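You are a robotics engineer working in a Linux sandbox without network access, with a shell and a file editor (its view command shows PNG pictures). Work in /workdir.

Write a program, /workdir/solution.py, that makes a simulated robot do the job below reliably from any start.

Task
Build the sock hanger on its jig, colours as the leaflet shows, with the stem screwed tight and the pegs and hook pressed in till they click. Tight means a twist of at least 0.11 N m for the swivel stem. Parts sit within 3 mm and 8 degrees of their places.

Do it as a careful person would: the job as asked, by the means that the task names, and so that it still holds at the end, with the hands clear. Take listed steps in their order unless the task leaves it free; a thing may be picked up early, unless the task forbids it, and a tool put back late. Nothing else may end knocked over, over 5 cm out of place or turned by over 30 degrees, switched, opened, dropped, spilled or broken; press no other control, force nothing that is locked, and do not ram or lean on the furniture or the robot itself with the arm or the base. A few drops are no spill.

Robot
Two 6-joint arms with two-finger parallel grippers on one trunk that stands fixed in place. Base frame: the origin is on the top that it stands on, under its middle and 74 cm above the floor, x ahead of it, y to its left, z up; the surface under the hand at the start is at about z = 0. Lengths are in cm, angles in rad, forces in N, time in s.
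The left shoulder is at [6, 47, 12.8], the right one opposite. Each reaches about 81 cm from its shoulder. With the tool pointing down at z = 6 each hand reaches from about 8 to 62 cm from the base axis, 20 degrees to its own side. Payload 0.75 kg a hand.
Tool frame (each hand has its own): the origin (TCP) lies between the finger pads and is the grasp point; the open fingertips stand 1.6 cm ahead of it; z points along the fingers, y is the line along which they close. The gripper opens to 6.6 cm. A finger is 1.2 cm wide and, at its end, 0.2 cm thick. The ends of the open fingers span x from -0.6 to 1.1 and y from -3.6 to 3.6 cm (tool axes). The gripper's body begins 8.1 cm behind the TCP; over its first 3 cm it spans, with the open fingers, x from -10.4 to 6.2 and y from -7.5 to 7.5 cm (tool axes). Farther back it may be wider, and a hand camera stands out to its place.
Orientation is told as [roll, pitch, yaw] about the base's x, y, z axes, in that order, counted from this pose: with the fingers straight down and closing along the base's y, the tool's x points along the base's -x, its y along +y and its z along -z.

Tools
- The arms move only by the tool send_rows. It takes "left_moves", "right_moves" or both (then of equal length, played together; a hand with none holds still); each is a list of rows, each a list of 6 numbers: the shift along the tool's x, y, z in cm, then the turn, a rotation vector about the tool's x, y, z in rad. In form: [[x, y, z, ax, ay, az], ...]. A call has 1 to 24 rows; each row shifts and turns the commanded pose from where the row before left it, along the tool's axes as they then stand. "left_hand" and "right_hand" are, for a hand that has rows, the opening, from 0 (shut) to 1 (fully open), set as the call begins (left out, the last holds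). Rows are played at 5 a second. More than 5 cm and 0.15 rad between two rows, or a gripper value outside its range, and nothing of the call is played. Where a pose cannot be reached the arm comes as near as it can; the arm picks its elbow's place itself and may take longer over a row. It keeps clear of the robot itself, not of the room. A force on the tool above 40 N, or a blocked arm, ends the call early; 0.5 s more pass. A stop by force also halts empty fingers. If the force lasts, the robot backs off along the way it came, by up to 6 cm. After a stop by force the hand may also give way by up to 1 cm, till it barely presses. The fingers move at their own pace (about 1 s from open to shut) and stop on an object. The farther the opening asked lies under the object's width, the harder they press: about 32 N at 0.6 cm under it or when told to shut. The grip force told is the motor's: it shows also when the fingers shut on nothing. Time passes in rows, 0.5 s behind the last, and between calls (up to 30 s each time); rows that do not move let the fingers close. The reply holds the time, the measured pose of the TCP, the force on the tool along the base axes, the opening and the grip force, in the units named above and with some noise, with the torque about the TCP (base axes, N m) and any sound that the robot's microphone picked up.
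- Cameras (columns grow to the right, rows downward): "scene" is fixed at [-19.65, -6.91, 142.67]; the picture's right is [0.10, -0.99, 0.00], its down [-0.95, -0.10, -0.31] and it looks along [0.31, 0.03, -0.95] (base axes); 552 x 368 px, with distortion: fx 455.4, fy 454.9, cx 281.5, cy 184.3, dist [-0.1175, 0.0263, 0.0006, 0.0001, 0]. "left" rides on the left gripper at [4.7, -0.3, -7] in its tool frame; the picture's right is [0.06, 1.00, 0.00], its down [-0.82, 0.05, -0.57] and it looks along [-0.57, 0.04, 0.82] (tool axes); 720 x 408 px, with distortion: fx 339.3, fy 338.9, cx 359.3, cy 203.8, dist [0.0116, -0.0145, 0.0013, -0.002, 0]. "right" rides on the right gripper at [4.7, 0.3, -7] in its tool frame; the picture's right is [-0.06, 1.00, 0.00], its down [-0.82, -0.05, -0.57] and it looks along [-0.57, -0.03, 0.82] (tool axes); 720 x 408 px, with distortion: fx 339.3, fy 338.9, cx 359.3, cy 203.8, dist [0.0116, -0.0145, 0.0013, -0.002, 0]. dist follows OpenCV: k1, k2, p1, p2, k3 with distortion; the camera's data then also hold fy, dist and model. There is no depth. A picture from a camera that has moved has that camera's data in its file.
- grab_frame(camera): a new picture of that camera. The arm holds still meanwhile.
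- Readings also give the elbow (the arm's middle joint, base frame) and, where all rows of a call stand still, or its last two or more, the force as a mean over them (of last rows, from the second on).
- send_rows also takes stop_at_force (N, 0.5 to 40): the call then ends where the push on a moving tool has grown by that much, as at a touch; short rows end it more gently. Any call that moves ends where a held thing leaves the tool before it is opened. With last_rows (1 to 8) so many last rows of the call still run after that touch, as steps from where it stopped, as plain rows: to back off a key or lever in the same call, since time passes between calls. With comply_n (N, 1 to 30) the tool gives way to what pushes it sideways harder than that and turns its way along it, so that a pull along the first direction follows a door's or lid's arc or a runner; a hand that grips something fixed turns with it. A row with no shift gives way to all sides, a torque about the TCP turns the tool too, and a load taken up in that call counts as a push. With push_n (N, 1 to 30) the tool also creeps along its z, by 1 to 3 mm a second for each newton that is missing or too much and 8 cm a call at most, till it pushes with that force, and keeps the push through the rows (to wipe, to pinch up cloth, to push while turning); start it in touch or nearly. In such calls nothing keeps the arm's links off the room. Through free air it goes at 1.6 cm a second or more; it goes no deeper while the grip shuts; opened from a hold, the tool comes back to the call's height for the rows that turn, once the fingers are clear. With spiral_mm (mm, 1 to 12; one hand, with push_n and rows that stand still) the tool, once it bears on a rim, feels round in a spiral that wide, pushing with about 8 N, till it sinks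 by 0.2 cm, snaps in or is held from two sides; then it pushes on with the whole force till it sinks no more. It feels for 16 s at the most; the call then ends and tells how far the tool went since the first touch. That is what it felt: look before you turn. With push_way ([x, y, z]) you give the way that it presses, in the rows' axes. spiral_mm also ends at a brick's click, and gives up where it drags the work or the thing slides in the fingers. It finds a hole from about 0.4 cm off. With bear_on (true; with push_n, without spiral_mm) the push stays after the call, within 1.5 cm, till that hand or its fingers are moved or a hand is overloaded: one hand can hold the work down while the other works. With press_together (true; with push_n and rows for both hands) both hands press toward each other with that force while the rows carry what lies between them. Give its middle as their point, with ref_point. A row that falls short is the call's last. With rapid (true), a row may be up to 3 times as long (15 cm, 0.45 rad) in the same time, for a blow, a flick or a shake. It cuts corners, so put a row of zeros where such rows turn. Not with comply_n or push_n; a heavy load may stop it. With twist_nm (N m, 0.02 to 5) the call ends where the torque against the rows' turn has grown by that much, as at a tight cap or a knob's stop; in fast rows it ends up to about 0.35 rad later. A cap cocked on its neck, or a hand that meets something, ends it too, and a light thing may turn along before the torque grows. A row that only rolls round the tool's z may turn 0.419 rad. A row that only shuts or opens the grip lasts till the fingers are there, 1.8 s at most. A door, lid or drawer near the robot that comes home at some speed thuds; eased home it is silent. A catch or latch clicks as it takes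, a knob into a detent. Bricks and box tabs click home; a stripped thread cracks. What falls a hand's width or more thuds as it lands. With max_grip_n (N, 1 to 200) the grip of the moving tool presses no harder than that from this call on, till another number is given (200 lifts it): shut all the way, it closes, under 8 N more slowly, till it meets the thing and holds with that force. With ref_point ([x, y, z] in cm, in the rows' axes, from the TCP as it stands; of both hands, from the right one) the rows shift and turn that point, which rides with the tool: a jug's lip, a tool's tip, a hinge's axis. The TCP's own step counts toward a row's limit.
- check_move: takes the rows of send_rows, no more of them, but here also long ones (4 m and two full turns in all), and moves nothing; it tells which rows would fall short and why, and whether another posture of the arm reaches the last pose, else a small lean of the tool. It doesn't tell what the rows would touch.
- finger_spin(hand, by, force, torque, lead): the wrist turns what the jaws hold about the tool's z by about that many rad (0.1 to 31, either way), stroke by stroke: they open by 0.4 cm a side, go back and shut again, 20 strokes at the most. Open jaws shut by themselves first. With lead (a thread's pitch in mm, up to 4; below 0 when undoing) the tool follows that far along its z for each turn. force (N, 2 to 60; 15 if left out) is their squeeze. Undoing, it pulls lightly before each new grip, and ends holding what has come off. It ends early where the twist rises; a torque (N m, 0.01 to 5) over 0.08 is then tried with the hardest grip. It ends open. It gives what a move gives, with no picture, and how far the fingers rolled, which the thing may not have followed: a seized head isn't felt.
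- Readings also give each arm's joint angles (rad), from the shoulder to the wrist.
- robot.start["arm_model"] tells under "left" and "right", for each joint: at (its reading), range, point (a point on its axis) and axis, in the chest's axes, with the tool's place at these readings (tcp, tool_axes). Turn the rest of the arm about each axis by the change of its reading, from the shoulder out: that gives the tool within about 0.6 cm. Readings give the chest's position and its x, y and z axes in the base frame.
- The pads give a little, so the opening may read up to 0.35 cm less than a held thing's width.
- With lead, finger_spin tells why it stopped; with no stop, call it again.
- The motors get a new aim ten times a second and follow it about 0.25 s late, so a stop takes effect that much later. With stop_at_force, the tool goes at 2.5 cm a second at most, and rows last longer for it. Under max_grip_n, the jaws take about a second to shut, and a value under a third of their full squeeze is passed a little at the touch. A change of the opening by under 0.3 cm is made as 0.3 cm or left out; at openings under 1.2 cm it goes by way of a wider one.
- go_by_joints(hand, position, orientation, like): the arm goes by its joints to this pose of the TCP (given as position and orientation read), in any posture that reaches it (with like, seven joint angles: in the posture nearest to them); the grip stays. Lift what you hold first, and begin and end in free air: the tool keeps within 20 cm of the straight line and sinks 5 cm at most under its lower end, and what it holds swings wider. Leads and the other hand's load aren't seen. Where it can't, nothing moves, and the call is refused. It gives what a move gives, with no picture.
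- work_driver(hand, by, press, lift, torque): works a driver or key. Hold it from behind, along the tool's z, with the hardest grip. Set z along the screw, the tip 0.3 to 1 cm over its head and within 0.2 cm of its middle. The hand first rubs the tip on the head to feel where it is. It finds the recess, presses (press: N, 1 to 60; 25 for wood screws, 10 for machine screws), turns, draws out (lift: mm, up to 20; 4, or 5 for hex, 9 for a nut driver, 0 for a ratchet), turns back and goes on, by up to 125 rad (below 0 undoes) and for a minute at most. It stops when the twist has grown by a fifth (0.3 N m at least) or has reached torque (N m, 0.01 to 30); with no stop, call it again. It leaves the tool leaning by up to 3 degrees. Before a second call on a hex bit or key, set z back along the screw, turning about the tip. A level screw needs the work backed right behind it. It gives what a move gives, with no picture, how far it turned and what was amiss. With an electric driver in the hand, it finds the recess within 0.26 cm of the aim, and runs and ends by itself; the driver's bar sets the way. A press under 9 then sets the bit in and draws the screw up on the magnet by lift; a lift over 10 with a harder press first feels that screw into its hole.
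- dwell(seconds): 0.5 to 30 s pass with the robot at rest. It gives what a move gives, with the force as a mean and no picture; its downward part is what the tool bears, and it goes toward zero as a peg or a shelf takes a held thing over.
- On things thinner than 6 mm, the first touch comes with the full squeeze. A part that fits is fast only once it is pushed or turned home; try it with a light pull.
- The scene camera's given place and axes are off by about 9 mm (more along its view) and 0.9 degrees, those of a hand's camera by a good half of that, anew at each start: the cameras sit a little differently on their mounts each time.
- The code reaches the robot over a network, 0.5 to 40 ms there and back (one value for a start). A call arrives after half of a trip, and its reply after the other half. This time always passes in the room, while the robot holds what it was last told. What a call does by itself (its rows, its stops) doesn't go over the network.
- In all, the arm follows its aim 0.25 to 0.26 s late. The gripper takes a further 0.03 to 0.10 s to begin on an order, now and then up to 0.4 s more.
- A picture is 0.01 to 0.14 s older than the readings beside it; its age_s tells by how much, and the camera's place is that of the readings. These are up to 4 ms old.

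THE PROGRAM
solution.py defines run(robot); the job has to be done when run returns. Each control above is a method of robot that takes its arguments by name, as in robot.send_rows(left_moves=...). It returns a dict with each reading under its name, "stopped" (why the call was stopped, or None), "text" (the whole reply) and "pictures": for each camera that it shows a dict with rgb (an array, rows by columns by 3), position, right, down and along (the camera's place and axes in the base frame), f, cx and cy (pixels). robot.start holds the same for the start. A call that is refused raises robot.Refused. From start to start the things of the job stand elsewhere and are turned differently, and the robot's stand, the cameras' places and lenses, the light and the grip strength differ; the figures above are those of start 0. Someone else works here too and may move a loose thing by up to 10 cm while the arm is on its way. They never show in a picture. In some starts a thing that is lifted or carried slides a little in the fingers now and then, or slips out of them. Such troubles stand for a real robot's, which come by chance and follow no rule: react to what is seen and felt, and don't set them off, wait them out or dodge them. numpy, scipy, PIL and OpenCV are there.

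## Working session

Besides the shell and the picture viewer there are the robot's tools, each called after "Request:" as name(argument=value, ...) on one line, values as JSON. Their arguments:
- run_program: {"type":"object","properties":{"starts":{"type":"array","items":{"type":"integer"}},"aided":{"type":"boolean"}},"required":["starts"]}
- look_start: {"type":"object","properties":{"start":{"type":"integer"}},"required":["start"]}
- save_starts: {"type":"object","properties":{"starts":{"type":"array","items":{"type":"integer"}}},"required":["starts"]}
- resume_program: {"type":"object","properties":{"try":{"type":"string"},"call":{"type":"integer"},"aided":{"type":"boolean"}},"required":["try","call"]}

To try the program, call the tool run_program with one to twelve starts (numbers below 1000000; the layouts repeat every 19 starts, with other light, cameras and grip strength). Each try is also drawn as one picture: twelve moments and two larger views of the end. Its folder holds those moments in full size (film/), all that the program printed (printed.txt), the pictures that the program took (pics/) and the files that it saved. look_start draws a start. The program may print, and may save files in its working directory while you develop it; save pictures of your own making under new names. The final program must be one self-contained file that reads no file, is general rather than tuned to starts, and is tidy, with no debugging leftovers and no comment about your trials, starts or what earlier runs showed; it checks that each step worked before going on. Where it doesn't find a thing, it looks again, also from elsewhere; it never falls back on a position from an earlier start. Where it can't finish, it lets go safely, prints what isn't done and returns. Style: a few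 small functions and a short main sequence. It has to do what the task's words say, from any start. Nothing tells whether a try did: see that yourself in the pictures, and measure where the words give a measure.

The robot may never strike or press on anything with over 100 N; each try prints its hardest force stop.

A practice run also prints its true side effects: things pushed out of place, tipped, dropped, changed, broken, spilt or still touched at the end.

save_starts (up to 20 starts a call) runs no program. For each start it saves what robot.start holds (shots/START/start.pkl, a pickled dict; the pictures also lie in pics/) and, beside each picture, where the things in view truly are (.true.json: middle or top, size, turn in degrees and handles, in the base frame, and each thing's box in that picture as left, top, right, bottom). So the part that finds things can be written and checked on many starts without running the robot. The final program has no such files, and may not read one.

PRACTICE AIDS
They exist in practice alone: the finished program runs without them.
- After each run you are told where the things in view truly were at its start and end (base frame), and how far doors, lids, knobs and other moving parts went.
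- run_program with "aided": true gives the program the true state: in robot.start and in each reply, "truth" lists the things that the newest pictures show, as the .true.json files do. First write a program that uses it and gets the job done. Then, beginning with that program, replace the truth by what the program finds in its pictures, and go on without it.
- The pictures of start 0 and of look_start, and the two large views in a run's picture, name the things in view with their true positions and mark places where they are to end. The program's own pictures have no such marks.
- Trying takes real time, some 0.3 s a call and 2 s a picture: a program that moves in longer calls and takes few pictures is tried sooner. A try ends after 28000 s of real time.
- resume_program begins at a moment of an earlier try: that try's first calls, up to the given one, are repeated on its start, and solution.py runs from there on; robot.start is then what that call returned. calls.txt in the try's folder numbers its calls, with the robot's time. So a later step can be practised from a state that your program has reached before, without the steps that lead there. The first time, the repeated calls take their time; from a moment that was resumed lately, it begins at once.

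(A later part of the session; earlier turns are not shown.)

```bash
cd /workdir && cat src/c_things.py && cat dev/s1.py && cat dev/lib.py
```

```text
# ---------------------------------------------------------------- the things, and how they are found

class Kind:
    """The shape of a thing, made of convex pieces, and the ways in which it may stand or lie."""

    def __init__(self, name, rests, rods=(), boxes=(), inside=None, outside=()):
        self.name, self.rests, self.solids, self.pieces, balls = name, rests, list(boxes), [], []
        for box in boxes:
            self.pieces.append(carry(box.pose, grid(*[(-half, half) for half in box.half]).T))
        for a, b in np.array(rods, float):
            length, around = norm(b[:3] - a[:3]), np.arange(16) * np.pi / 8
            pose = shift((a + b)[:3] / 2) @ turn(Y, np.arctan2(b[X] - a[X], b[Z] - a[Z]))
            self.solids.append(Solid(pose, (0, 0, length / 2), (a[3] + b[3]) / 2, 0))
            self.pieces.append(carry(pose, np.array([(r * np.cos(t), r * np.sin(t), z) for t in around
                                                     for z, r in ((-length / 2, a[3]), (length / 2, b[3]))])))
            balls.extend(np.linspace(a, b, int(length) + 3)[1:-1])
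        self.balls = np.array(balls)
        self.inside = self.balls[:, :3] if inside is None else np.array(inside, float)
        self.outside = np.array(outside, float).reshape(-1, 3)

    def outline(self, view, pose, pixels):
        """How far the pixels lie outside the thing's picture."""
        distances = []
        for piece in self.pieces:
            corners = hull(view.project(carry(pose, piece)))
            normals = unit(np.roll(corners, -1, 0) - corners)[:, ::-1] * [1, -1]
            distances.append((pixels @ normals.T - (corners * normals).sum(1)).max(1))
        return np.min(distances, 0)


def drum(z0, r0, z1, r1):
    return (0, 0, z0, r0), (0, 0, z1, r1)


STAND_TOP = 7.4
ARC = [(2.1 * np.cos(t), 0, 5.3 + 2.1 * np.sin(t), .42) for t in np.linspace(-np.pi / 2, 3.5, 10)]
PEG = Kind("peg", [shift(0, 0, 1.25) @ turn(Y, -1.44)],
           rods=[drum(-.7, 1.2, .7, 1.2), drum(-1.7, .85, 0, .87), drum(-6.9, .4, -1, .65)],
           inside=[(0, y, z) for y in (-.8, 0, .8) for z in (-.35, .35)] + [(0, 0, -z) for z in np.arange(1.3, 6.7, .7)],
           outside=[(0, y * side, z) for side in (1, -1) for y, z in
                    ((.6, 1.6), (1.9, 0), (1.3, -2.8), (1.2, -4), (1.1, -5.2), (1.1, -6.3), (.3, -7.7))])
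STEM = Kind("stem", [shift(0, 0, STAND_TOP + 3.7)], rods=[drum(-3.7, 1.3, 1.3, 1.3), drum(0, .38, 2.5, .38)],
            inside=grid((-.7, .7), (-.7, .7), (-3, -1, 1)).T, outside=grid((-2.5, 2.5), (-2.5, 2.5), (-1, 1)).T)
HOOK = Kind("hook", [shift(0, 0, STAND_TOP + 1.5)],
            rods=[drum(-1.5, 1.1, .85, 1.1), drum(0, .45, 3.4, .42), *zip(ARC, ARC[1:])])
STAND = Kind("stand", [shift(0, 0, STAND_TOP)], boxes=[Solid(shift(0, 0, -STAND_TOP / 2), (11, 5.8, STAND_TOP / 2), 0, 0)],
             inside=grid((-10, -7, -2.7, 2.7, 7, 10), (-4.8, 0, 4.8), [0]).T,
             outside=np.vstack([grid((-9, -3, 3, 9), (-7.3, 7.3), [0]).T, grid((-12.5, 12.5), (-4, 0, 4), [0]).T]))
LEAFLET = Kind("leaflet", [turn(Y, np.pi / 6) @ shift(0, 0, 13)], 
               boxes=[Solid(shift(.1, 0, 2.5), (.1, 21, 15), 0, 0),
                      Solid(shift(0, 0, -13) @ turn(Y, -np.pi / 6) @ shift(10, 0, .1), (9.6, 21, .1), 0, 0)],
               inside=np.vstack([grid([0], (-19.5, -11, -1, 9, 19.5), (-11, -2.5, 2.5, 10.5)).T]),
               outside=np.vstack([grid([-.5], (-18, -9, 0, 9, 18), [-14]).T, grid([0], (-23, 23), (-11, -7, -3)).T]))
JIG = Kind("jig", [], rods=[drum(0, 13, 1.2, 13), drum(0, 12.05, RING_TOP, 12.05), drum(RING_TOP, .9, 10.2, .9),
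                            *[((x, y, RING_BOTTOM, 1.4), (x, y, z, 1.4)) for x, y, z in EYES[4:]]])
FOOT = Kind("foot", [], rods=[drum(0, 11, 2.5, 11), drum(0, 7, 17, 7)])
MAST = Kind("mast", [], rods=[drum(0, 6, 8, 6), ((0, 0, 0, 3.5), (-3, 0, 20, 3.5))])
FLAT = (.5, .5, 0, 0, 0, .2)  # how freely a thing shifts and turns in a fit


class Thing:
    def __init__(self, kind, colour, pose):
        self.kind, self.colour, self.pose = kind, colour, pose

    def __str__(self):
        return "%s %s" % (self.colour, self.kind.name)

    def solids(self):
        return [solid._replace(pose=self.pose @ solid.pose) for solid in self.kind.solids]

    def hide_in(self, views):
        for view, piece in product(views, self.kind.pieces):
            view.hide(carry(self.pose, piece))

    def match(self, views, poses=None):
        """How much more the thing's colour shows inside it than around it, and how much of it is in view."""
        poses = self.pose if poses is None else poses
        inside, seen = evidence(views, self.colour, carry(poses, self.kind.inside))
        outside = evidence(views, self.colour, carry(poses, self.kind.outside))[0]
        return inside.mean(-1) - outside.sum(-1) / max(len(self.kind.outside), 1), seen.mean(-1)

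    def refine(self, views, spread, frame=np.eye(4), blurs=(5, 2.5, 1.3)):
        """Fits the pose to the views; the spread tells how freely it may shift and turn along a frame's axes."""
        free, pivot = np.flatnonzero(spread), shift(at(self.pose) - at(frame)) @ frame

        def moved(numbers):
            return pivot @ from_row(np.bincount(free, numbers, 6)) @ inv(pivot) @ self.pose
        self.pose = moved(fit(views, self.colour, lambda view, numbers, pixels: self.kind.outline(view, moved(numbers), pixels),
                              np.array(spread)[free], blurs))


def find(views, kind, colour, count):
    """Up to so many things of a kind and colour, the clearest first. They are then hidden in the views."""
    step = .5 if len(kind.balls) else 1.5
    x, y = grid(np.arange(3, 75, step), np.arange(-56, 56, step))
    rests = np.repeat([shift(0, 0, rest[Z, 3]) @ shift(-at(rest)) @ rest for rest in kind.rests], len(x), 0)
    places = np.tile(shift(x, y, 0), (len(kind.rests), 1, 1))
    likely = evidence(views, colour, at(places) + at(rests))[0] > .45
    poses = (places[likely] @ turn(Z, np.arange(0, 6.2, np.pi / 18))[:, None] @ rests[likely]).reshape(-1, 4, 4)
    found = []
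    for _ in range(count + 3):
        match = Thing(kind, colour, None).match(views, poses)[0]
        poses = poses[np.argsort(-match)[:min(np.sum(match > .3), 3000)]]
        if len(found) == count or not len(poses):
            break
        thing = Thing(kind, colour, poses[0])
        near = sorted(views, key=lambda view: norm(at(view.pose) - at(poses[0])) / (thing.match([view])[1] + .01))
        thing.refine(near[:4], FLAT)
        thing.score = thing.match(views)
        if thing.match(views)[0] > .45:
            found.append(thing)
            thing.hide_in(views)
        poses = poses[norm(at(poses) - at(poses[0]), axis=1) > 1]
    return found


ROOM = [Solid(shift(30, 0, -5), (90, 90, 5), 0, 0), Solid(shift(82, 0, 50), (10, 90, 50), 0, 0),
        Solid(shift(30, 67, 50), (90, 10, 50), 0, 0), Solid(shift(30, -67, 50), (90, 10, 50), 0, 0),
        Solid(shift(-2, 0, 50), (0, 0, 50), 6, 0),
        Solid(shift(6, 47, 7), (0, 0, 7), 10.5, 0), Solid(shift(6, -47, 7), (0, 0, 7), 10.5, 0)]
UNKNOWN = [Solid(shift(45, 0, 8), (37, 50, 9), 0, 0), Solid(shift(70, 0, 14), (15, 40, 14), 0, 0)]
PARK = np.array([.15, -.35, 1.55, 0, 1.7, 0])


def cameras(target, azimuths, tilts, distances, rolls=np.arange(-3, 3.2, .4)):
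    azimuth, tilt, distance, roll = grid(azimuths, tilts, distances, rolls)
    return shift(target) @ turn(Z, azimuth) @ turn(Y, tilt) @ shift(0, 0, distance) @ turn(X, np.pi) @ turn(Z, roll)


class Bench:
    def __init__(self, robot):
        self.robot = robot
        self.arms = [Arm(robot, "left"), Arm(robot, "right")]
        for arm in self.arms:
            view = View(robot.start["pictures"][arm.side], arm)
            arm.mount, arm.table_tone = view.mount, view.table_tone()

    def other(self, arm):
        return self.arms[arm is self.arms[0]]

    def solids(self, arm):
        return ROOM + UNKNOWN + self.other(arm).solids()

    def go(self, arm, q, width=None):
        arm.travel(q, self.solids(arm), width)

    def picture(self, arm):
        view = View(self.robot.grab_frame(camera=arm.side)["pictures"][arm.side], arm)
        VIEWS.append(view)
        return view

    def postures(self, arm, poses):
        q = np.vstack([arm.joints(poses @ inv(arm.mount), bend) for bend in (1, -1)])
        q = q[np.abs(q[:, 4]) > .3]
        return q[clearance(arm.balls(q, OPEN), self.solids(arm)) > 2.5]

    def look(self, arm, poses):
        q = self.postures(arm, poses)
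        self.go(arm, q[norm(q - arm.q, axis=1).argmin()], OPEN)
        return self.picture(arm)


def varied(postures, count):
    chosen = [postures[0]]
    for _ in range(count):
        apart = norm((postures[:, None] - chosen) * [2, 2, 2, 1, 1, .4], axis=-1).min(1)
        chosen.append(postures[apart.argmax()])
    return sorted(chosen[1:], key=lambda q: q[5] + 10 * np.sign(q[4]))


def calibrate(bench):
    view = bench.look(bench.arms[0], cameras([35, 0, 8], np.arange(0, 6.2, .8), (.1, .3, .5), (35,)))
    ring = find_ring(view, shift(35, 0, 0), 20, np.arange(-.75, .8, .15))
    ring[Z, 3] = 0
    sightings = []
    for arm in bench.arms:
        options = bench.postures(arm, cameras(at(ring) + 8 * UP, np.arange(0, 6.2, .8), (.1, .4, .7), (22, 27, 33), np.arange(-3, 3.2, .7)))
        for q in varied(options, 10):
            bench.go(arm, q, OPEN)
            view = bench.picture(arm)
            rough = find_ring(view, ring, 7, (-.08, 0, .08))
            camera = None if rough is None else camera_by_ring(view, rough)
            if camera is not None:
                sightings.append((view, camera))
                ring, misses = solve_errors(bench.arms, ring, sightings)
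            print(arm.side, q.round(2), rough is not None, camera is not None, at(ring).round(2), file=LOG)
        bench.go(arm, PARK)
    print(len(sightings), misses.max().round(1), at(ring).round(2))
    bench.ring = ring
    return sightings


def run(robot):
    global VIEWS, LOG
    import pickle, time
    VIEWS, LOG = [], open('out.txt', 'w')
    bench = Bench(robot)
    sightings = []
    try:
        for arm in bench.arms:
            bench.go(arm, PARK, OPEN)
            arm.table_tone = bench.picture(arm).table_tone()
        sightings = calibrate(bench)
        for arm in bench.arms:
            for x, y in [(18, 38), (32, 40), (46, 40), (46, 27), (31, 27), (16, 26), (14, 13), (31, 15), (46, 12)]:
                bench.look(arm, cameras([x, y * arm.sign, 0], np.arange(0, 6.2, 1.6), (0, .15, .3), (33, 37)))
            bench.look(arm, cameras([55, 8 * arm.sign, 8], np.pi + np.arange(-.3, .4, .3), (.5, .7, .9), (26, 31)))
            bench.go(arm, PARK)
    finally:
        for v in VIEWS:
            v.maps = {}
            if v.arm: v.place()
        pickle.dump(dict(views=[dict(v.__dict__, arm=v.arm and v.arm.side) for v in VIEWS], sightings=[(VIEWS.index(v), c) for v, c in sightings], ring=getattr(bench, 'ring', None),
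                         arms={a.side: dict(errors=a.errors, table_tone=a.table_tone, mount=a.mount) for a in bench.arms}), open('views.pkl', 'wb'))
        LOG.close()
import glob,pickle,time,sys,json
src=''.join(open(f).read() for f in sorted(glob.glob('/workdir/src/[a-y]_*.py')))
open('/workdir/tmp/full.py','w').write(src)
exec(compile(src,'/workdir/tmp/full.py','exec'))
np.set_printoptions(linewidth=200,suppress=True,precision=2)
class Rb: pass
def stub(s=0):
    r=Rb();r.start=pickle.load(open(f'/workdir/shots/{s}/start.pkl','rb'));return r
def tile(ims,cols,name='a'):
    ims=list(ims)
    while len(ims)%cols: ims.append(ims[0]*0)
    cv2.imwrite(f'/workdir/tmp/{name}.png',np.vstack([np.hstack(ims[k:k+cols]) for k in range(0,len(ims),cols)]))
def load(run,name='views.pkl',remask=True):
    d=pickle.load(open(sorted(glob.glob(f'/workdir/runs/{run}/{name}'))[-1],'rb'));r=stub(0);arms={}
    for side,a in d['arms'].items():
        arms[side]=Arm(r,side);arms[side].__dict__.update(a)
    V=[]
    for x in d['views']:
        v=View.__new__(View);v.__dict__.update(x);v.arm=A=arms[x['arm']];V.append(v);A.q=v.q
        if remask:
            v.clear=np.pad(np.ones(np.subtract(v.size[::-1], 6), np.uint8), 3)
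            for p in A.fingers(): v.hide(p)
    return V,arms,d
def truth(s):
    T={}
    for f in glob.glob(f'/workdir/shots/{s%19}/pics/*.true.json'):
        for t in json.load(open(f))['things']: T[(t['name'],tuple(t['centre']))]=t
    return list(T.values())
PAL=dict(blue=(255,120,0),red=(0,0,255),yellow=(0,255,255),white=(255,255,255),wood=(30,90,130),black=(160,0,160))
def draw(v,things,scale=1):
    im=v.rgb[...,::-1].copy();im=cv2.resize(im,None,fx=scale,fy=scale,interpolation=cv2.INTER_AREA if scale<1 else cv2.INTER_CUBIC)
    for t in things:
        for p in t.kind.pieces: cv2.polylines(im,[(((hull(v.project(carry(t.pose,p)))+.5)*scale-.5).clip(-3000,3000)*8).astype(np.int32)],True,(255,0,255),1,cv2.LINE_AA,3)
    return im
```

```bash
cd /workdir && cat dev/t_find.py dev/t_grasp.py dev/t_ins.py dev/t_plan.py; ls runs; cat dev/e9.py | head -80
```

```text
exec(open('dev/lib.py').read())
ims=[]
for s in map(int,sys.argv[1:]):
    V,arms,d=load(f'02[12]_start{s}');T=truth(s);W=d['ring']@inv(shift(*[t for t in T if t['name']=='hanger ring'][0]['centre'][:2],0))
    views=V[23:];t0=time.time();Thing(JIG,'wood',d['ring']).hide_in(views);things=[];[Thing(k,'black',shift(*p)).hide_in(views) for k,p in ((FOOT,(6,47,0)),(FOOT,(6,-47,0)),(MAST,(-2,0,0)))];ts=[]
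    import copy
    keep=[v.clear.copy() for v in views]
    things+=find(views,STEM,'black',1)+find(views,HOOK,'blue',1);ts.append(time.time()-t0)
    things+=find(views,STAND,'wood',2);ts.append(time.time()-t0)
    things+=find(views,LEAFLET,'white',1);ts.append(time.time()-t0)
    for c in ('red','yellow','white'): things+=find(views,PEG,c,5)
    print(s,round(time.time()-t0,1),[sum(t.colour==c and t.kind is PEG for t in things) for c in ('red','yellow','white')])
    for t in things:
        mid={'peg':-3.1,'stem':-.6,'hook':3.2,'stand':-3.1,'leaflet':0}[t.kind.name];c=at(inv(W)@t.pose@shift(0,0,mid))
        e=min([np.array(x['centre'])-c for x in T if x['name'].endswith(t.kind.name)],key=norm,default=0*c)
        if t.kind is STEM or .5<norm(e)<5 and t.kind is not LEAFLET or t.score[0]<.6 or (t.kind is PEG and abs(t.pose[2,3]-1.25)>.01): print('  ',t,c,'err',e,np.array(t.score),'z',t.pose[2,3].round(2),'pitch',np.degrees(np.arcsin(t.pose[2,2].clip(-1,1))).round())
    ims+=[draw(V[k],things,.6) for k in (26,27,36,37)]
    pickle.dump(([(t.kind.name,t.colour,t.pose) for t in things],d['ring']),open(f'tmp/things{s}.pkl','wb'))
tile(ims,4)
exec(open('dev/lib.py').read())
r=stub(0);arms=[Arm(r,'left'),Arm(r,'right')];K={k.name:k for k in (PEG,STEM,HOOK,STAND,LEAFLET)}
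ROOM=[Solid(shift(30,0,-5),(90,90,5),0,0),Solid(shift(30,-67,50),(90,10,50),0,0)]
def hand(w):
    f=FINGER+[0,w/2,0,0];return np.vstack([f,f*[1,-1,1,1],PALM])
def best(p,S,tilts,skews,sites,depths=(.9,1.2)):
  b=(-9,)
  for along,width in sites:
    spin,tilt,skew,depth=grid(np.radians(np.arange(0,360,10)),np.radians(tilts),np.radians(skews),depths)
    c=p.pose@shift(0,0,-along)
    tool=shift(at(c))@turn(Z,skew)@shift(-at(c))@c@turn(Z,spin)@inv(shift(.2,0,depth)@turn(Y,np.pi+tilt))
    w=width+0*skew
    tips=carry(tool,(FINGER_CORNERS[:4]+[0,width/2,0]))[...,Z].min(-1);tips=np.minimum(tips,carry(tool,(FINGER_CORNERS[:4]+[0,width/2,0])*[1,-1,1])[...,Z].min(-1))
    k=np.flatnonzero((tool[:,Z,Z]<-.72)&(tips>.15));tool=tool[k]
    if not len(k): continue
    B=carry_balls(tool,hand(width));room=np.minimum(clearance(B,S,1.5),clearance(B,p.solids(),1.5)+.4)
    for i in np.argsort(-room)[:60]:
        P=tool[i]@shift(0,0,np.array([0,-1.5,-3,-5,-8]))
        for A,bend in product(arms,(1,-1)):
            q=A.joints(P,bend)
            if (np.abs(q[...,4])>.2).all():
                b=max(b,(round(float(min(room[i],clearance(A.balls(q,width),S).min())),2),along,*[int(round(np.degrees(x[k][i]))) for x in (spin,tilt,skew)],float(depth[k][i])))
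        if b[0]>room[i]-.05: break
  return b
out=[]
for s in map(int,sys.argv[1:]):
    th,ring=pickle.load(open(f'tmp/things{s}.pkl','rb'));th=[Thing(K[k],c,P) for k,c,P in th]+[Thing(JIG,'',ring),Thing(FOOT,'',shift(6,47,0)),Thing(FOOT,'',shift(6,-47,0)),Thing(MAST,'',shift(-2,0,0))]
    line=[]
    for col in ('red','white','yellow'):
      while (P:=[p for p in th if p.kind is PEG and p.colour==col]):
        SS=[ROOM[1:]+[x for t in th if t is not p and norm(at(t.pose)-at(p.pose))<(15 if t.kind is PEG else 45) for x in t.solids()]+[Solid(shift(30,0,-5),(90,90,5),0,-1)] for p in P]
        D=[best(p,S,[50,58,66,74],[0],[(0,3.2)]) for p,S in zip(P,SS)];k=max(range(len(P)),key=lambda k:D[k])
        if D[k][0]>=.25: line.append('D')
        else:
            D=[best(p,S,[t*g for t in (52,67,82,97,112) for g in (1,-1)],[-30,-15,0,15,30],[(0,3.2),(2.4,2.4),(3.6,2.2),(4.8,2.1)]) for p,S in zip(P,SS)];k=max(range(len(P)),key=lambda k:D[k])
            line.append('r' if D[k][0]>=.25 else str((col,*at(P[k].pose)[:2].round().tolist(),*D[k])))
        th.remove(P[k])
    print(s,' '.join(line),flush=True)
exec(open('dev/lib.py').read())
r=stub(0);arms=[Arm(r,'left'),Arm(r,'right')]
ROOM=[Solid(shift(30,0,-5),(90,90,5),0,0),Solid(shift(-2, 0, 50), (0, 0, 50), 6, 0)]
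def hold(t): return shift(.2,0,.9)@turn(Y,np.pi+t)
for ring in ((31,0),(36,5)):
  R=shift(*ring,0)
  S=ROOM+Thing(JIG,'',R).solids()+[s for e in EYES for s in Thing(PEG,'',R@shift(e[0],e[1],9.1)).solids()[:1]]
  for y in (27,-27): S+=Thing(STAND,'',R@shift(-1.5,y,7.4)).solids()+Thing(STEM if y>0 else HOOK,'',R@shift(6.8,y,11.1 if y>0 else 8.9)@turn(Z,1.57)).solids()
  S+=Thing(LEAFLET,'',R@shift(14.7,0,0)@LEAFLET.rests[0]).solids()
  for A in arms:
    for tilt in (50,60,70,80):
      out=[]
      for e in EYES:
        az=np.radians(np.arange(0,360,10));n=0
        for bend in (1,-1):
          tool=R@shift(e+[0,0,6.9-2])@turn(Z,az)@inv(hold(np.radians(tilt)))
          P=np.array([tool,shift(0,0,3.5)@tool,tool@shift(0,0,-4)]);q=A.joints(P,bend)
          ok=(np.abs(q[...,4])>.2).all(0);q=q[:,ok]
          if ok.any(): n+=(clearance(A.balls(q,4.),S).min(0)>.4).sum()
        out.append(int(n))
      print(ring,A.side,tilt,out)
    out=[]
    for e in EYES:
        az,ti,ro=grid(np.radians(np.arange(0,360,45)),[0,.2,.4],np.radians(np.arange(0,360,45)))
        tool=R@shift(e+[0,0,1.45])@turn(Z,az)@turn(Y,np.pi-ti)@turn(Z,ro)@shift(0,0,-1.6)
        q=A.joints(np.array([tool,shift(0,0,6.5)@tool]),1);ok=(np.abs(q[...,4])>.2).all(0);out.append(float(ti[ok].min()) if ok.any() else None)
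    print('  press',out)
exec(open('dev/lib.py').read())
K={k.name:k for k in (PEG,STEM,HOOK,STAND,LEAFLET)};ims=[]
for s in map(int,sys.argv[1:]):
    th,ring=pickle.load(open(f'tmp/things{s}.pkl','rb'));th=[Thing(JIG,'blue',ring)]+[Thing(K[k],c,P) for k,c,P in th][::-1]
    im=np.full((480,840,3),70,np.uint8)
    for t in th:
        for p in t.kind.pieces:
            P=carry(t.pose,p);cv2.fillConvexPoly(im,(hull(np.c_[52.5-P[:,1],64-P[:,0]])*8*8).astype(np.int32),PAL[t.colour] if t.kind is not LEAFLET else (150,150,150),cv2.LINE_AA,3)
    cv2.putText(im,str(s),(5,25),0,1,(255,255,255));ims.append(im)
tile(ims,2)
002_start1
003_start0
004_start0
004_start2
004_start5
005_start0
006_start0
007_start0
008_start0
009_start0
010_start0
011_start0
012_start0
013_start0
014_start0
015_start0
016_start0
017_start0
018_start0
019_start0
020_start0
021_start0
021_start11
022_start1
022_start10
022_start11
022_start2
022_start3
022_start4
022_start5
022_start6
022_start7
022_start8
022_start9
def job(robot,L,R):
    global WATCH;WATCH=['swivel stem','hanger ring']
    c=np.array([31,0,0.]);L.grip(3.6);p,Rt=L.pose();L.settle(c+UP*13.9,Rt,n=3)
    def turn(d,step,**kw):
        n=int(abs(d)/step+.999);L.play([L.aim+[0,0,0,0,0,d*(i+1)/n] for i in range(n)],tag='turn',**kw);print('   torque',L.r['left_ft_torque'],L.r.get('left_mean force'))
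    for k in range(4):
        turn(2.7-L.q[5],.4);L.grip(0);R.snap('shut')
        while L.q[5]>-2.4:
            turn(-.48,.02,twist_nm=.1);R.snap('turned')
            if L.r['stopped']: break
        if L.r['stopped']: break
        L.grip(3.6)
    for k in range(12):
        L.play([L.aim+[0,0,0,0,0,-.02]]*3,tag='creep');print('   torque',L.r['left_ft_torque'])
        if abs(L.r['left_ft_torque'][2])>.25: break
    R.snap('tight');L.grip(3.6);R.snap('end')
```

View /workdir/start0/pics/000_scene.png

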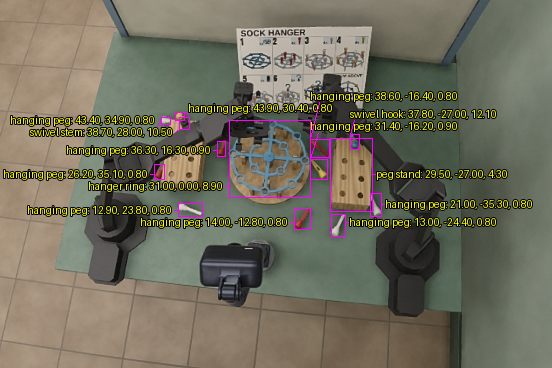

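```bash
cd /workdir && OMP_NUM_THREADS=1 python dev/t_plan.py 0 1 2 3 4 5 && cp tmp/a.png tmp/b.png && OMP_NUM_THREADS=1 python dev/t_plan.py 6 7 8 9 10 11; cat dev/core.py | head -120; cat dev/e10.py
```

```text
import numpy as np, pickle, cv2, contextlib
from scipy.spatial.transform import Rotation as Rot
np.set_printoptions(linewidth=200,suppress=True,precision=2)
def rx(a): c,s=np.cos(a),np.sin(a); return np.array([[1,0,0],[0,c,-s],[0,s,c]])
def ry(a): c,s=np.cos(a),np.sin(a); return np.array([[c,0,s],[0,1,0],[-s,0,c]])
def rz(a): c,s=np.cos(a),np.sin(a); return np.array([[c,-s,0],[s,c,0],[0,0,1]])
def rv(v): return Rot.from_rotvec(v).as_matrix()
def unit(v): v=np.array(v,float); return v/np.linalg.norm(v)
DOWN=np.diag([-1.,1,-1]);TOOL=ry(np.pi/2);UP=np.array([0,0,1.])
LO=np.array([-3.,-1.75,.4,-2.98,-1.75,-2.98]);HI=np.array([3.,1.17,3.0,2.98,2.15,2.98])
BAND=np.array([.0035,.006,.006,.003,.003,.004])
LOG=[];WATCH=['hanging peg']
def look_at(cam,target,up):
    a=unit(np.array(target,float)-cam);d=-np.array(up,float);d=unit(d-a*(d@a))
    R=np.c_[np.cross(d,a),d,a]@np.array([[0,1,0],[-.8192,0,-.5736],[-.5736,0,.8192]])
    return np.array(cam)-R@[4.7,0,-7],R
class Arm:
    def __init__(s,robot,side,x):
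        s.robot,s.side,s.sg=robot,side,(1 if side=='right' else -1)
        s.S=np.array([6,-47.*s.sg,12.8]);s.x=x
        s.read(robot.start);s.aim=s.q.copy();s.way=np.zeros(6)
    def fk(s,q):
        B=rz(s.sg*q[0])@ry(q[1]);C=B@ry(q[2]-np.pi/2);F=C@rx(s.sg*q[3])@ry(q[4])@rx(s.sg*q[5])
        return s.S+B@[6,0,30]+C@[30,0,0]+F@[20,0,0],F@TOOL
    def ik(s,p,R,flip=False):
        w=np.array(p)-20*R[:,2]-s.S;h=np.arctan2(w[1],w[0]);r=np.hypot(w[0],w[1]);d=min(np.hypot(r,w[2]),60.59);a=np.hypot(6,30)
        q1=np.pi/2-np.arctan2(w[2],r)-np.arccos((a*a+d*d-900)/(2*a*d))-np.arctan(.2)
        q2=np.pi-np.arccos((a*a+900-d*d)/(2*a*30))+np.arctan(.2)
        M=(rz(h)@ry(q1+q2-np.pi/2)).T@R@TOOL.T
        f=-1 if flip else 1
        return np.array([s.sg*h,q1,q2,s.sg*np.arctan2(f*M[1,0],-f*M[2,0]),f*np.arccos(np.clip(M[0,0],-1,1)),s.sg*np.arctan2(f*M[0,1],f*M[0,2])])
    def pose(s,q=None):
        p,R=s.fk((s.q if q is None else q)+s.x[:6]);B=rv(s.x[9:12]);return s.S+B@(p-s.S)+s.x[6:9],B@R
    def solve(s,p,R,flip=None):
        flip=s.q[4]<0 if flip is None else flip
        B=rv(s.x[9:12]);q=s.ik(s.S+B.T@(np.array(p)-s.S-s.x[6:9]),B.T@R,flip)-s.x[:6]
        return q if np.all((q>LO)&(q<HI)) else None
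    def read(s,r):
        s.r=r;s.q=s.ik(np.array(r[s.side+'_position']),Rot.from_euler('xyz',r[s.side+'_orientation']).as_matrix()@DOWN,r[s.side+'_joint angles'][5]<0);s.width=r[s.side+'_width']
    def play(s,aims,hand=None,tag='',**kw):
        rows=[];p,R=s.fk(s.aim)
        for a in aims:
            p2,R2=s.fk(a);rows.append([*(R.T@(p2-p)).tolist(),*Rot.from_matrix(R.T@R2).as_rotvec().tolist()]);p,R=p2,R2
        if hand is not None: kw[s.side+'_hand']=min(hand/6.6,1)
        for i in range(0,len(rows),24):
            s.read(s.robot.send_rows(**{s.side+'_moves':rows[i:i+24]},**kw))
            if s.r['stopped']: break
        s.aim=aims[-1]
        if s.r['stopped'] or 'push_n' in kw: s.aim=s.q.copy();s.way*=0
        s.note(tag)
    def note(s,tag=''):
        r=s.r;p,R=s.pose()
        extra=[l for l in r['text'].split('\n') if not any(l.startswith(k) for k in ('time_s','left_','right_','chest','left joints','right joints'))]
        LOG.append(dict(kind='move',side=s.side,q=s.q,aim=s.aim,r=r))
        print(len(LOG),r['time_s'],s.side,tag,p,'q',s.q[3:],'lag',((s.aim-s.q)*1000).round(),'F',r[s.side+'_wrist_force'],'w',s.width,r[s.side+'_grasp_force'],r['stopped'] or '',extra or '')
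    def follow(s,path,hold=1,**kw):
        aims=[];lag=s.aim-s.q-BAND*s.way;q=s.q
        for q2 in path:
            s.way=np.clip(s.way+(q2-q)/.002,-1,1);aims.append(q2+lag+BAND*s.way);q=q2
        s.play(aims+aims[-1:]*hold,**kw)
    def go(s,p,R,flip=False,**kw):
        q=s.solve(p,R,flip);assert q is not None,('unreachable',p)
        n=1
        while True:
            Q=[s.q+(q-s.q)*i/n for i in range(n+1)];P=[s.fk(x) for x in Q]
            if all(np.linalg.norm(a[0]-b[0])<3.5 and Rot.from_matrix(a[1].T@b[1]).magnitude()<.11 for a,b in zip(P,P[1:])): break
            n+=1
        s.follow(Q[1:],**kw)
    def line(s,p2,R2=None,step=2,**kw):
        p,R=s.pose();R2=R if R2 is None else R2;w=Rot.from_matrix(R.T@R2).as_rotvec();p2=np.array(p2,float)
        n=int(max(np.linalg.norm(p2-p)/step,np.linalg.norm(w)/.11))+1
        Q=[s.solve(p+(p2-p)*i/n,R@rv(w*i/n)) for i in range(1,n+1)];assert all(q is not None for q in Q),('unreachable',p2)
        s.follow(Q,**kw)
    def settle(s,p,R,tol=.08,n=5):
        for _ in range(n):
            p1,R1=s.pose()
            if np.linalg.norm(p1-p)<tol: break
            s.line(p,R,step=.15,tag='settle')
    def grip(s,w,n=1,**kw): s.play([s.aim]*n,hand=w,tag='grip',**kw)
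    def snap(s,tag=''):
        r=s.robot.grab_frame(camera=s.side);LOG.append(dict(kind='pic',side=s.side,q=s.q,r=r,tag=tag))
        print(len(LOG),'pic',s.side,tag,[(t['name'],t['centre'],t['tilt'],t['yaw']) for t in r.get('truth',[]) if t['centre'][2]>1.5 and t['name'] in WATCH]);return r
def frame(z,x):
    z=unit(z);x=np.array(x,float);x=unit(x-z*(x@z));return np.c_[x,np.cross(z,x),z]
def heading(a): return np.array([np.cos(a),np.sin(a),0])
def run(robot):
    with open('out.txt','w') as f,contextlib.redirect_stdout(f):
        try: job(robot,Arm(robot,'left',np.array(XL)),Arm(robot,'right',np.array(XR)))
        finally: pickle.dump(LOG,open('log.pkl','wb'))
def job(robot,L,R):
    global WATCH;WATCH=['swivel stem','swivel hook']
    c=np.array([31,0,0.]);L.line(c+UP*18,step=2)
    L.go([22,22,28],DOWN);R.line(R.pose()[0]+[0,-6,10]);R.go([34,-27,30],DOWN)
    L.go(*look_at(np.array([18,12,26.]),c+[0,0,13],UP))
    def tilted(h,t=np.radians(22)): return frame(h*np.sin(t)-UP*np.cos(t),-h)
    g=np.array([.2,0,.9]);Rt=tilted(np.array([0,1.,0]));s=np.array([37.8,-27,8.9])-Rt@g
    R.go(s+UP*13,Rt,hand=4.4);R.snap('high');R.line(s+UP*5);R.settle(s+UP*5,Rt,n=2);R.snap('pre');R.line(s,Rt,step=.6);R.settle(s,Rt,n=3);R.snap('at');R.grip(0);R.snap('shut')
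    p,_=R.pose();R.line(p+UP*3,step=.5);R.line(p+UP*14);R.snap('lifted')
    Rt=tilted(unit([25,47,0]));c=c-Rt@g
    R.go(c+UP*22,Rt);R.line(c+UP*17.2,Rt,step=1);R.settle(c+UP*17.2,Rt,n=4);R.snap('hover');L.snap('hover')
    R.line(c+UP*16.3,Rt,step=.3);p0,R0=R.pose();lag=R.aim-R.q
    for k in range(1,14):
        R.play([R.solve(p0-UP*(.3*k),R0)+lag]*2,tag='press');L.snap('press')
        if R.r['stopped'] or R.r['right_wrist_force'][2]>30 or 'heard' in R.r['text']: break
    R.grip(4.4);R.play([R.solve(p0+UP*k,R0)+lag for k in range(-1,10)]);L.snap('end')
```

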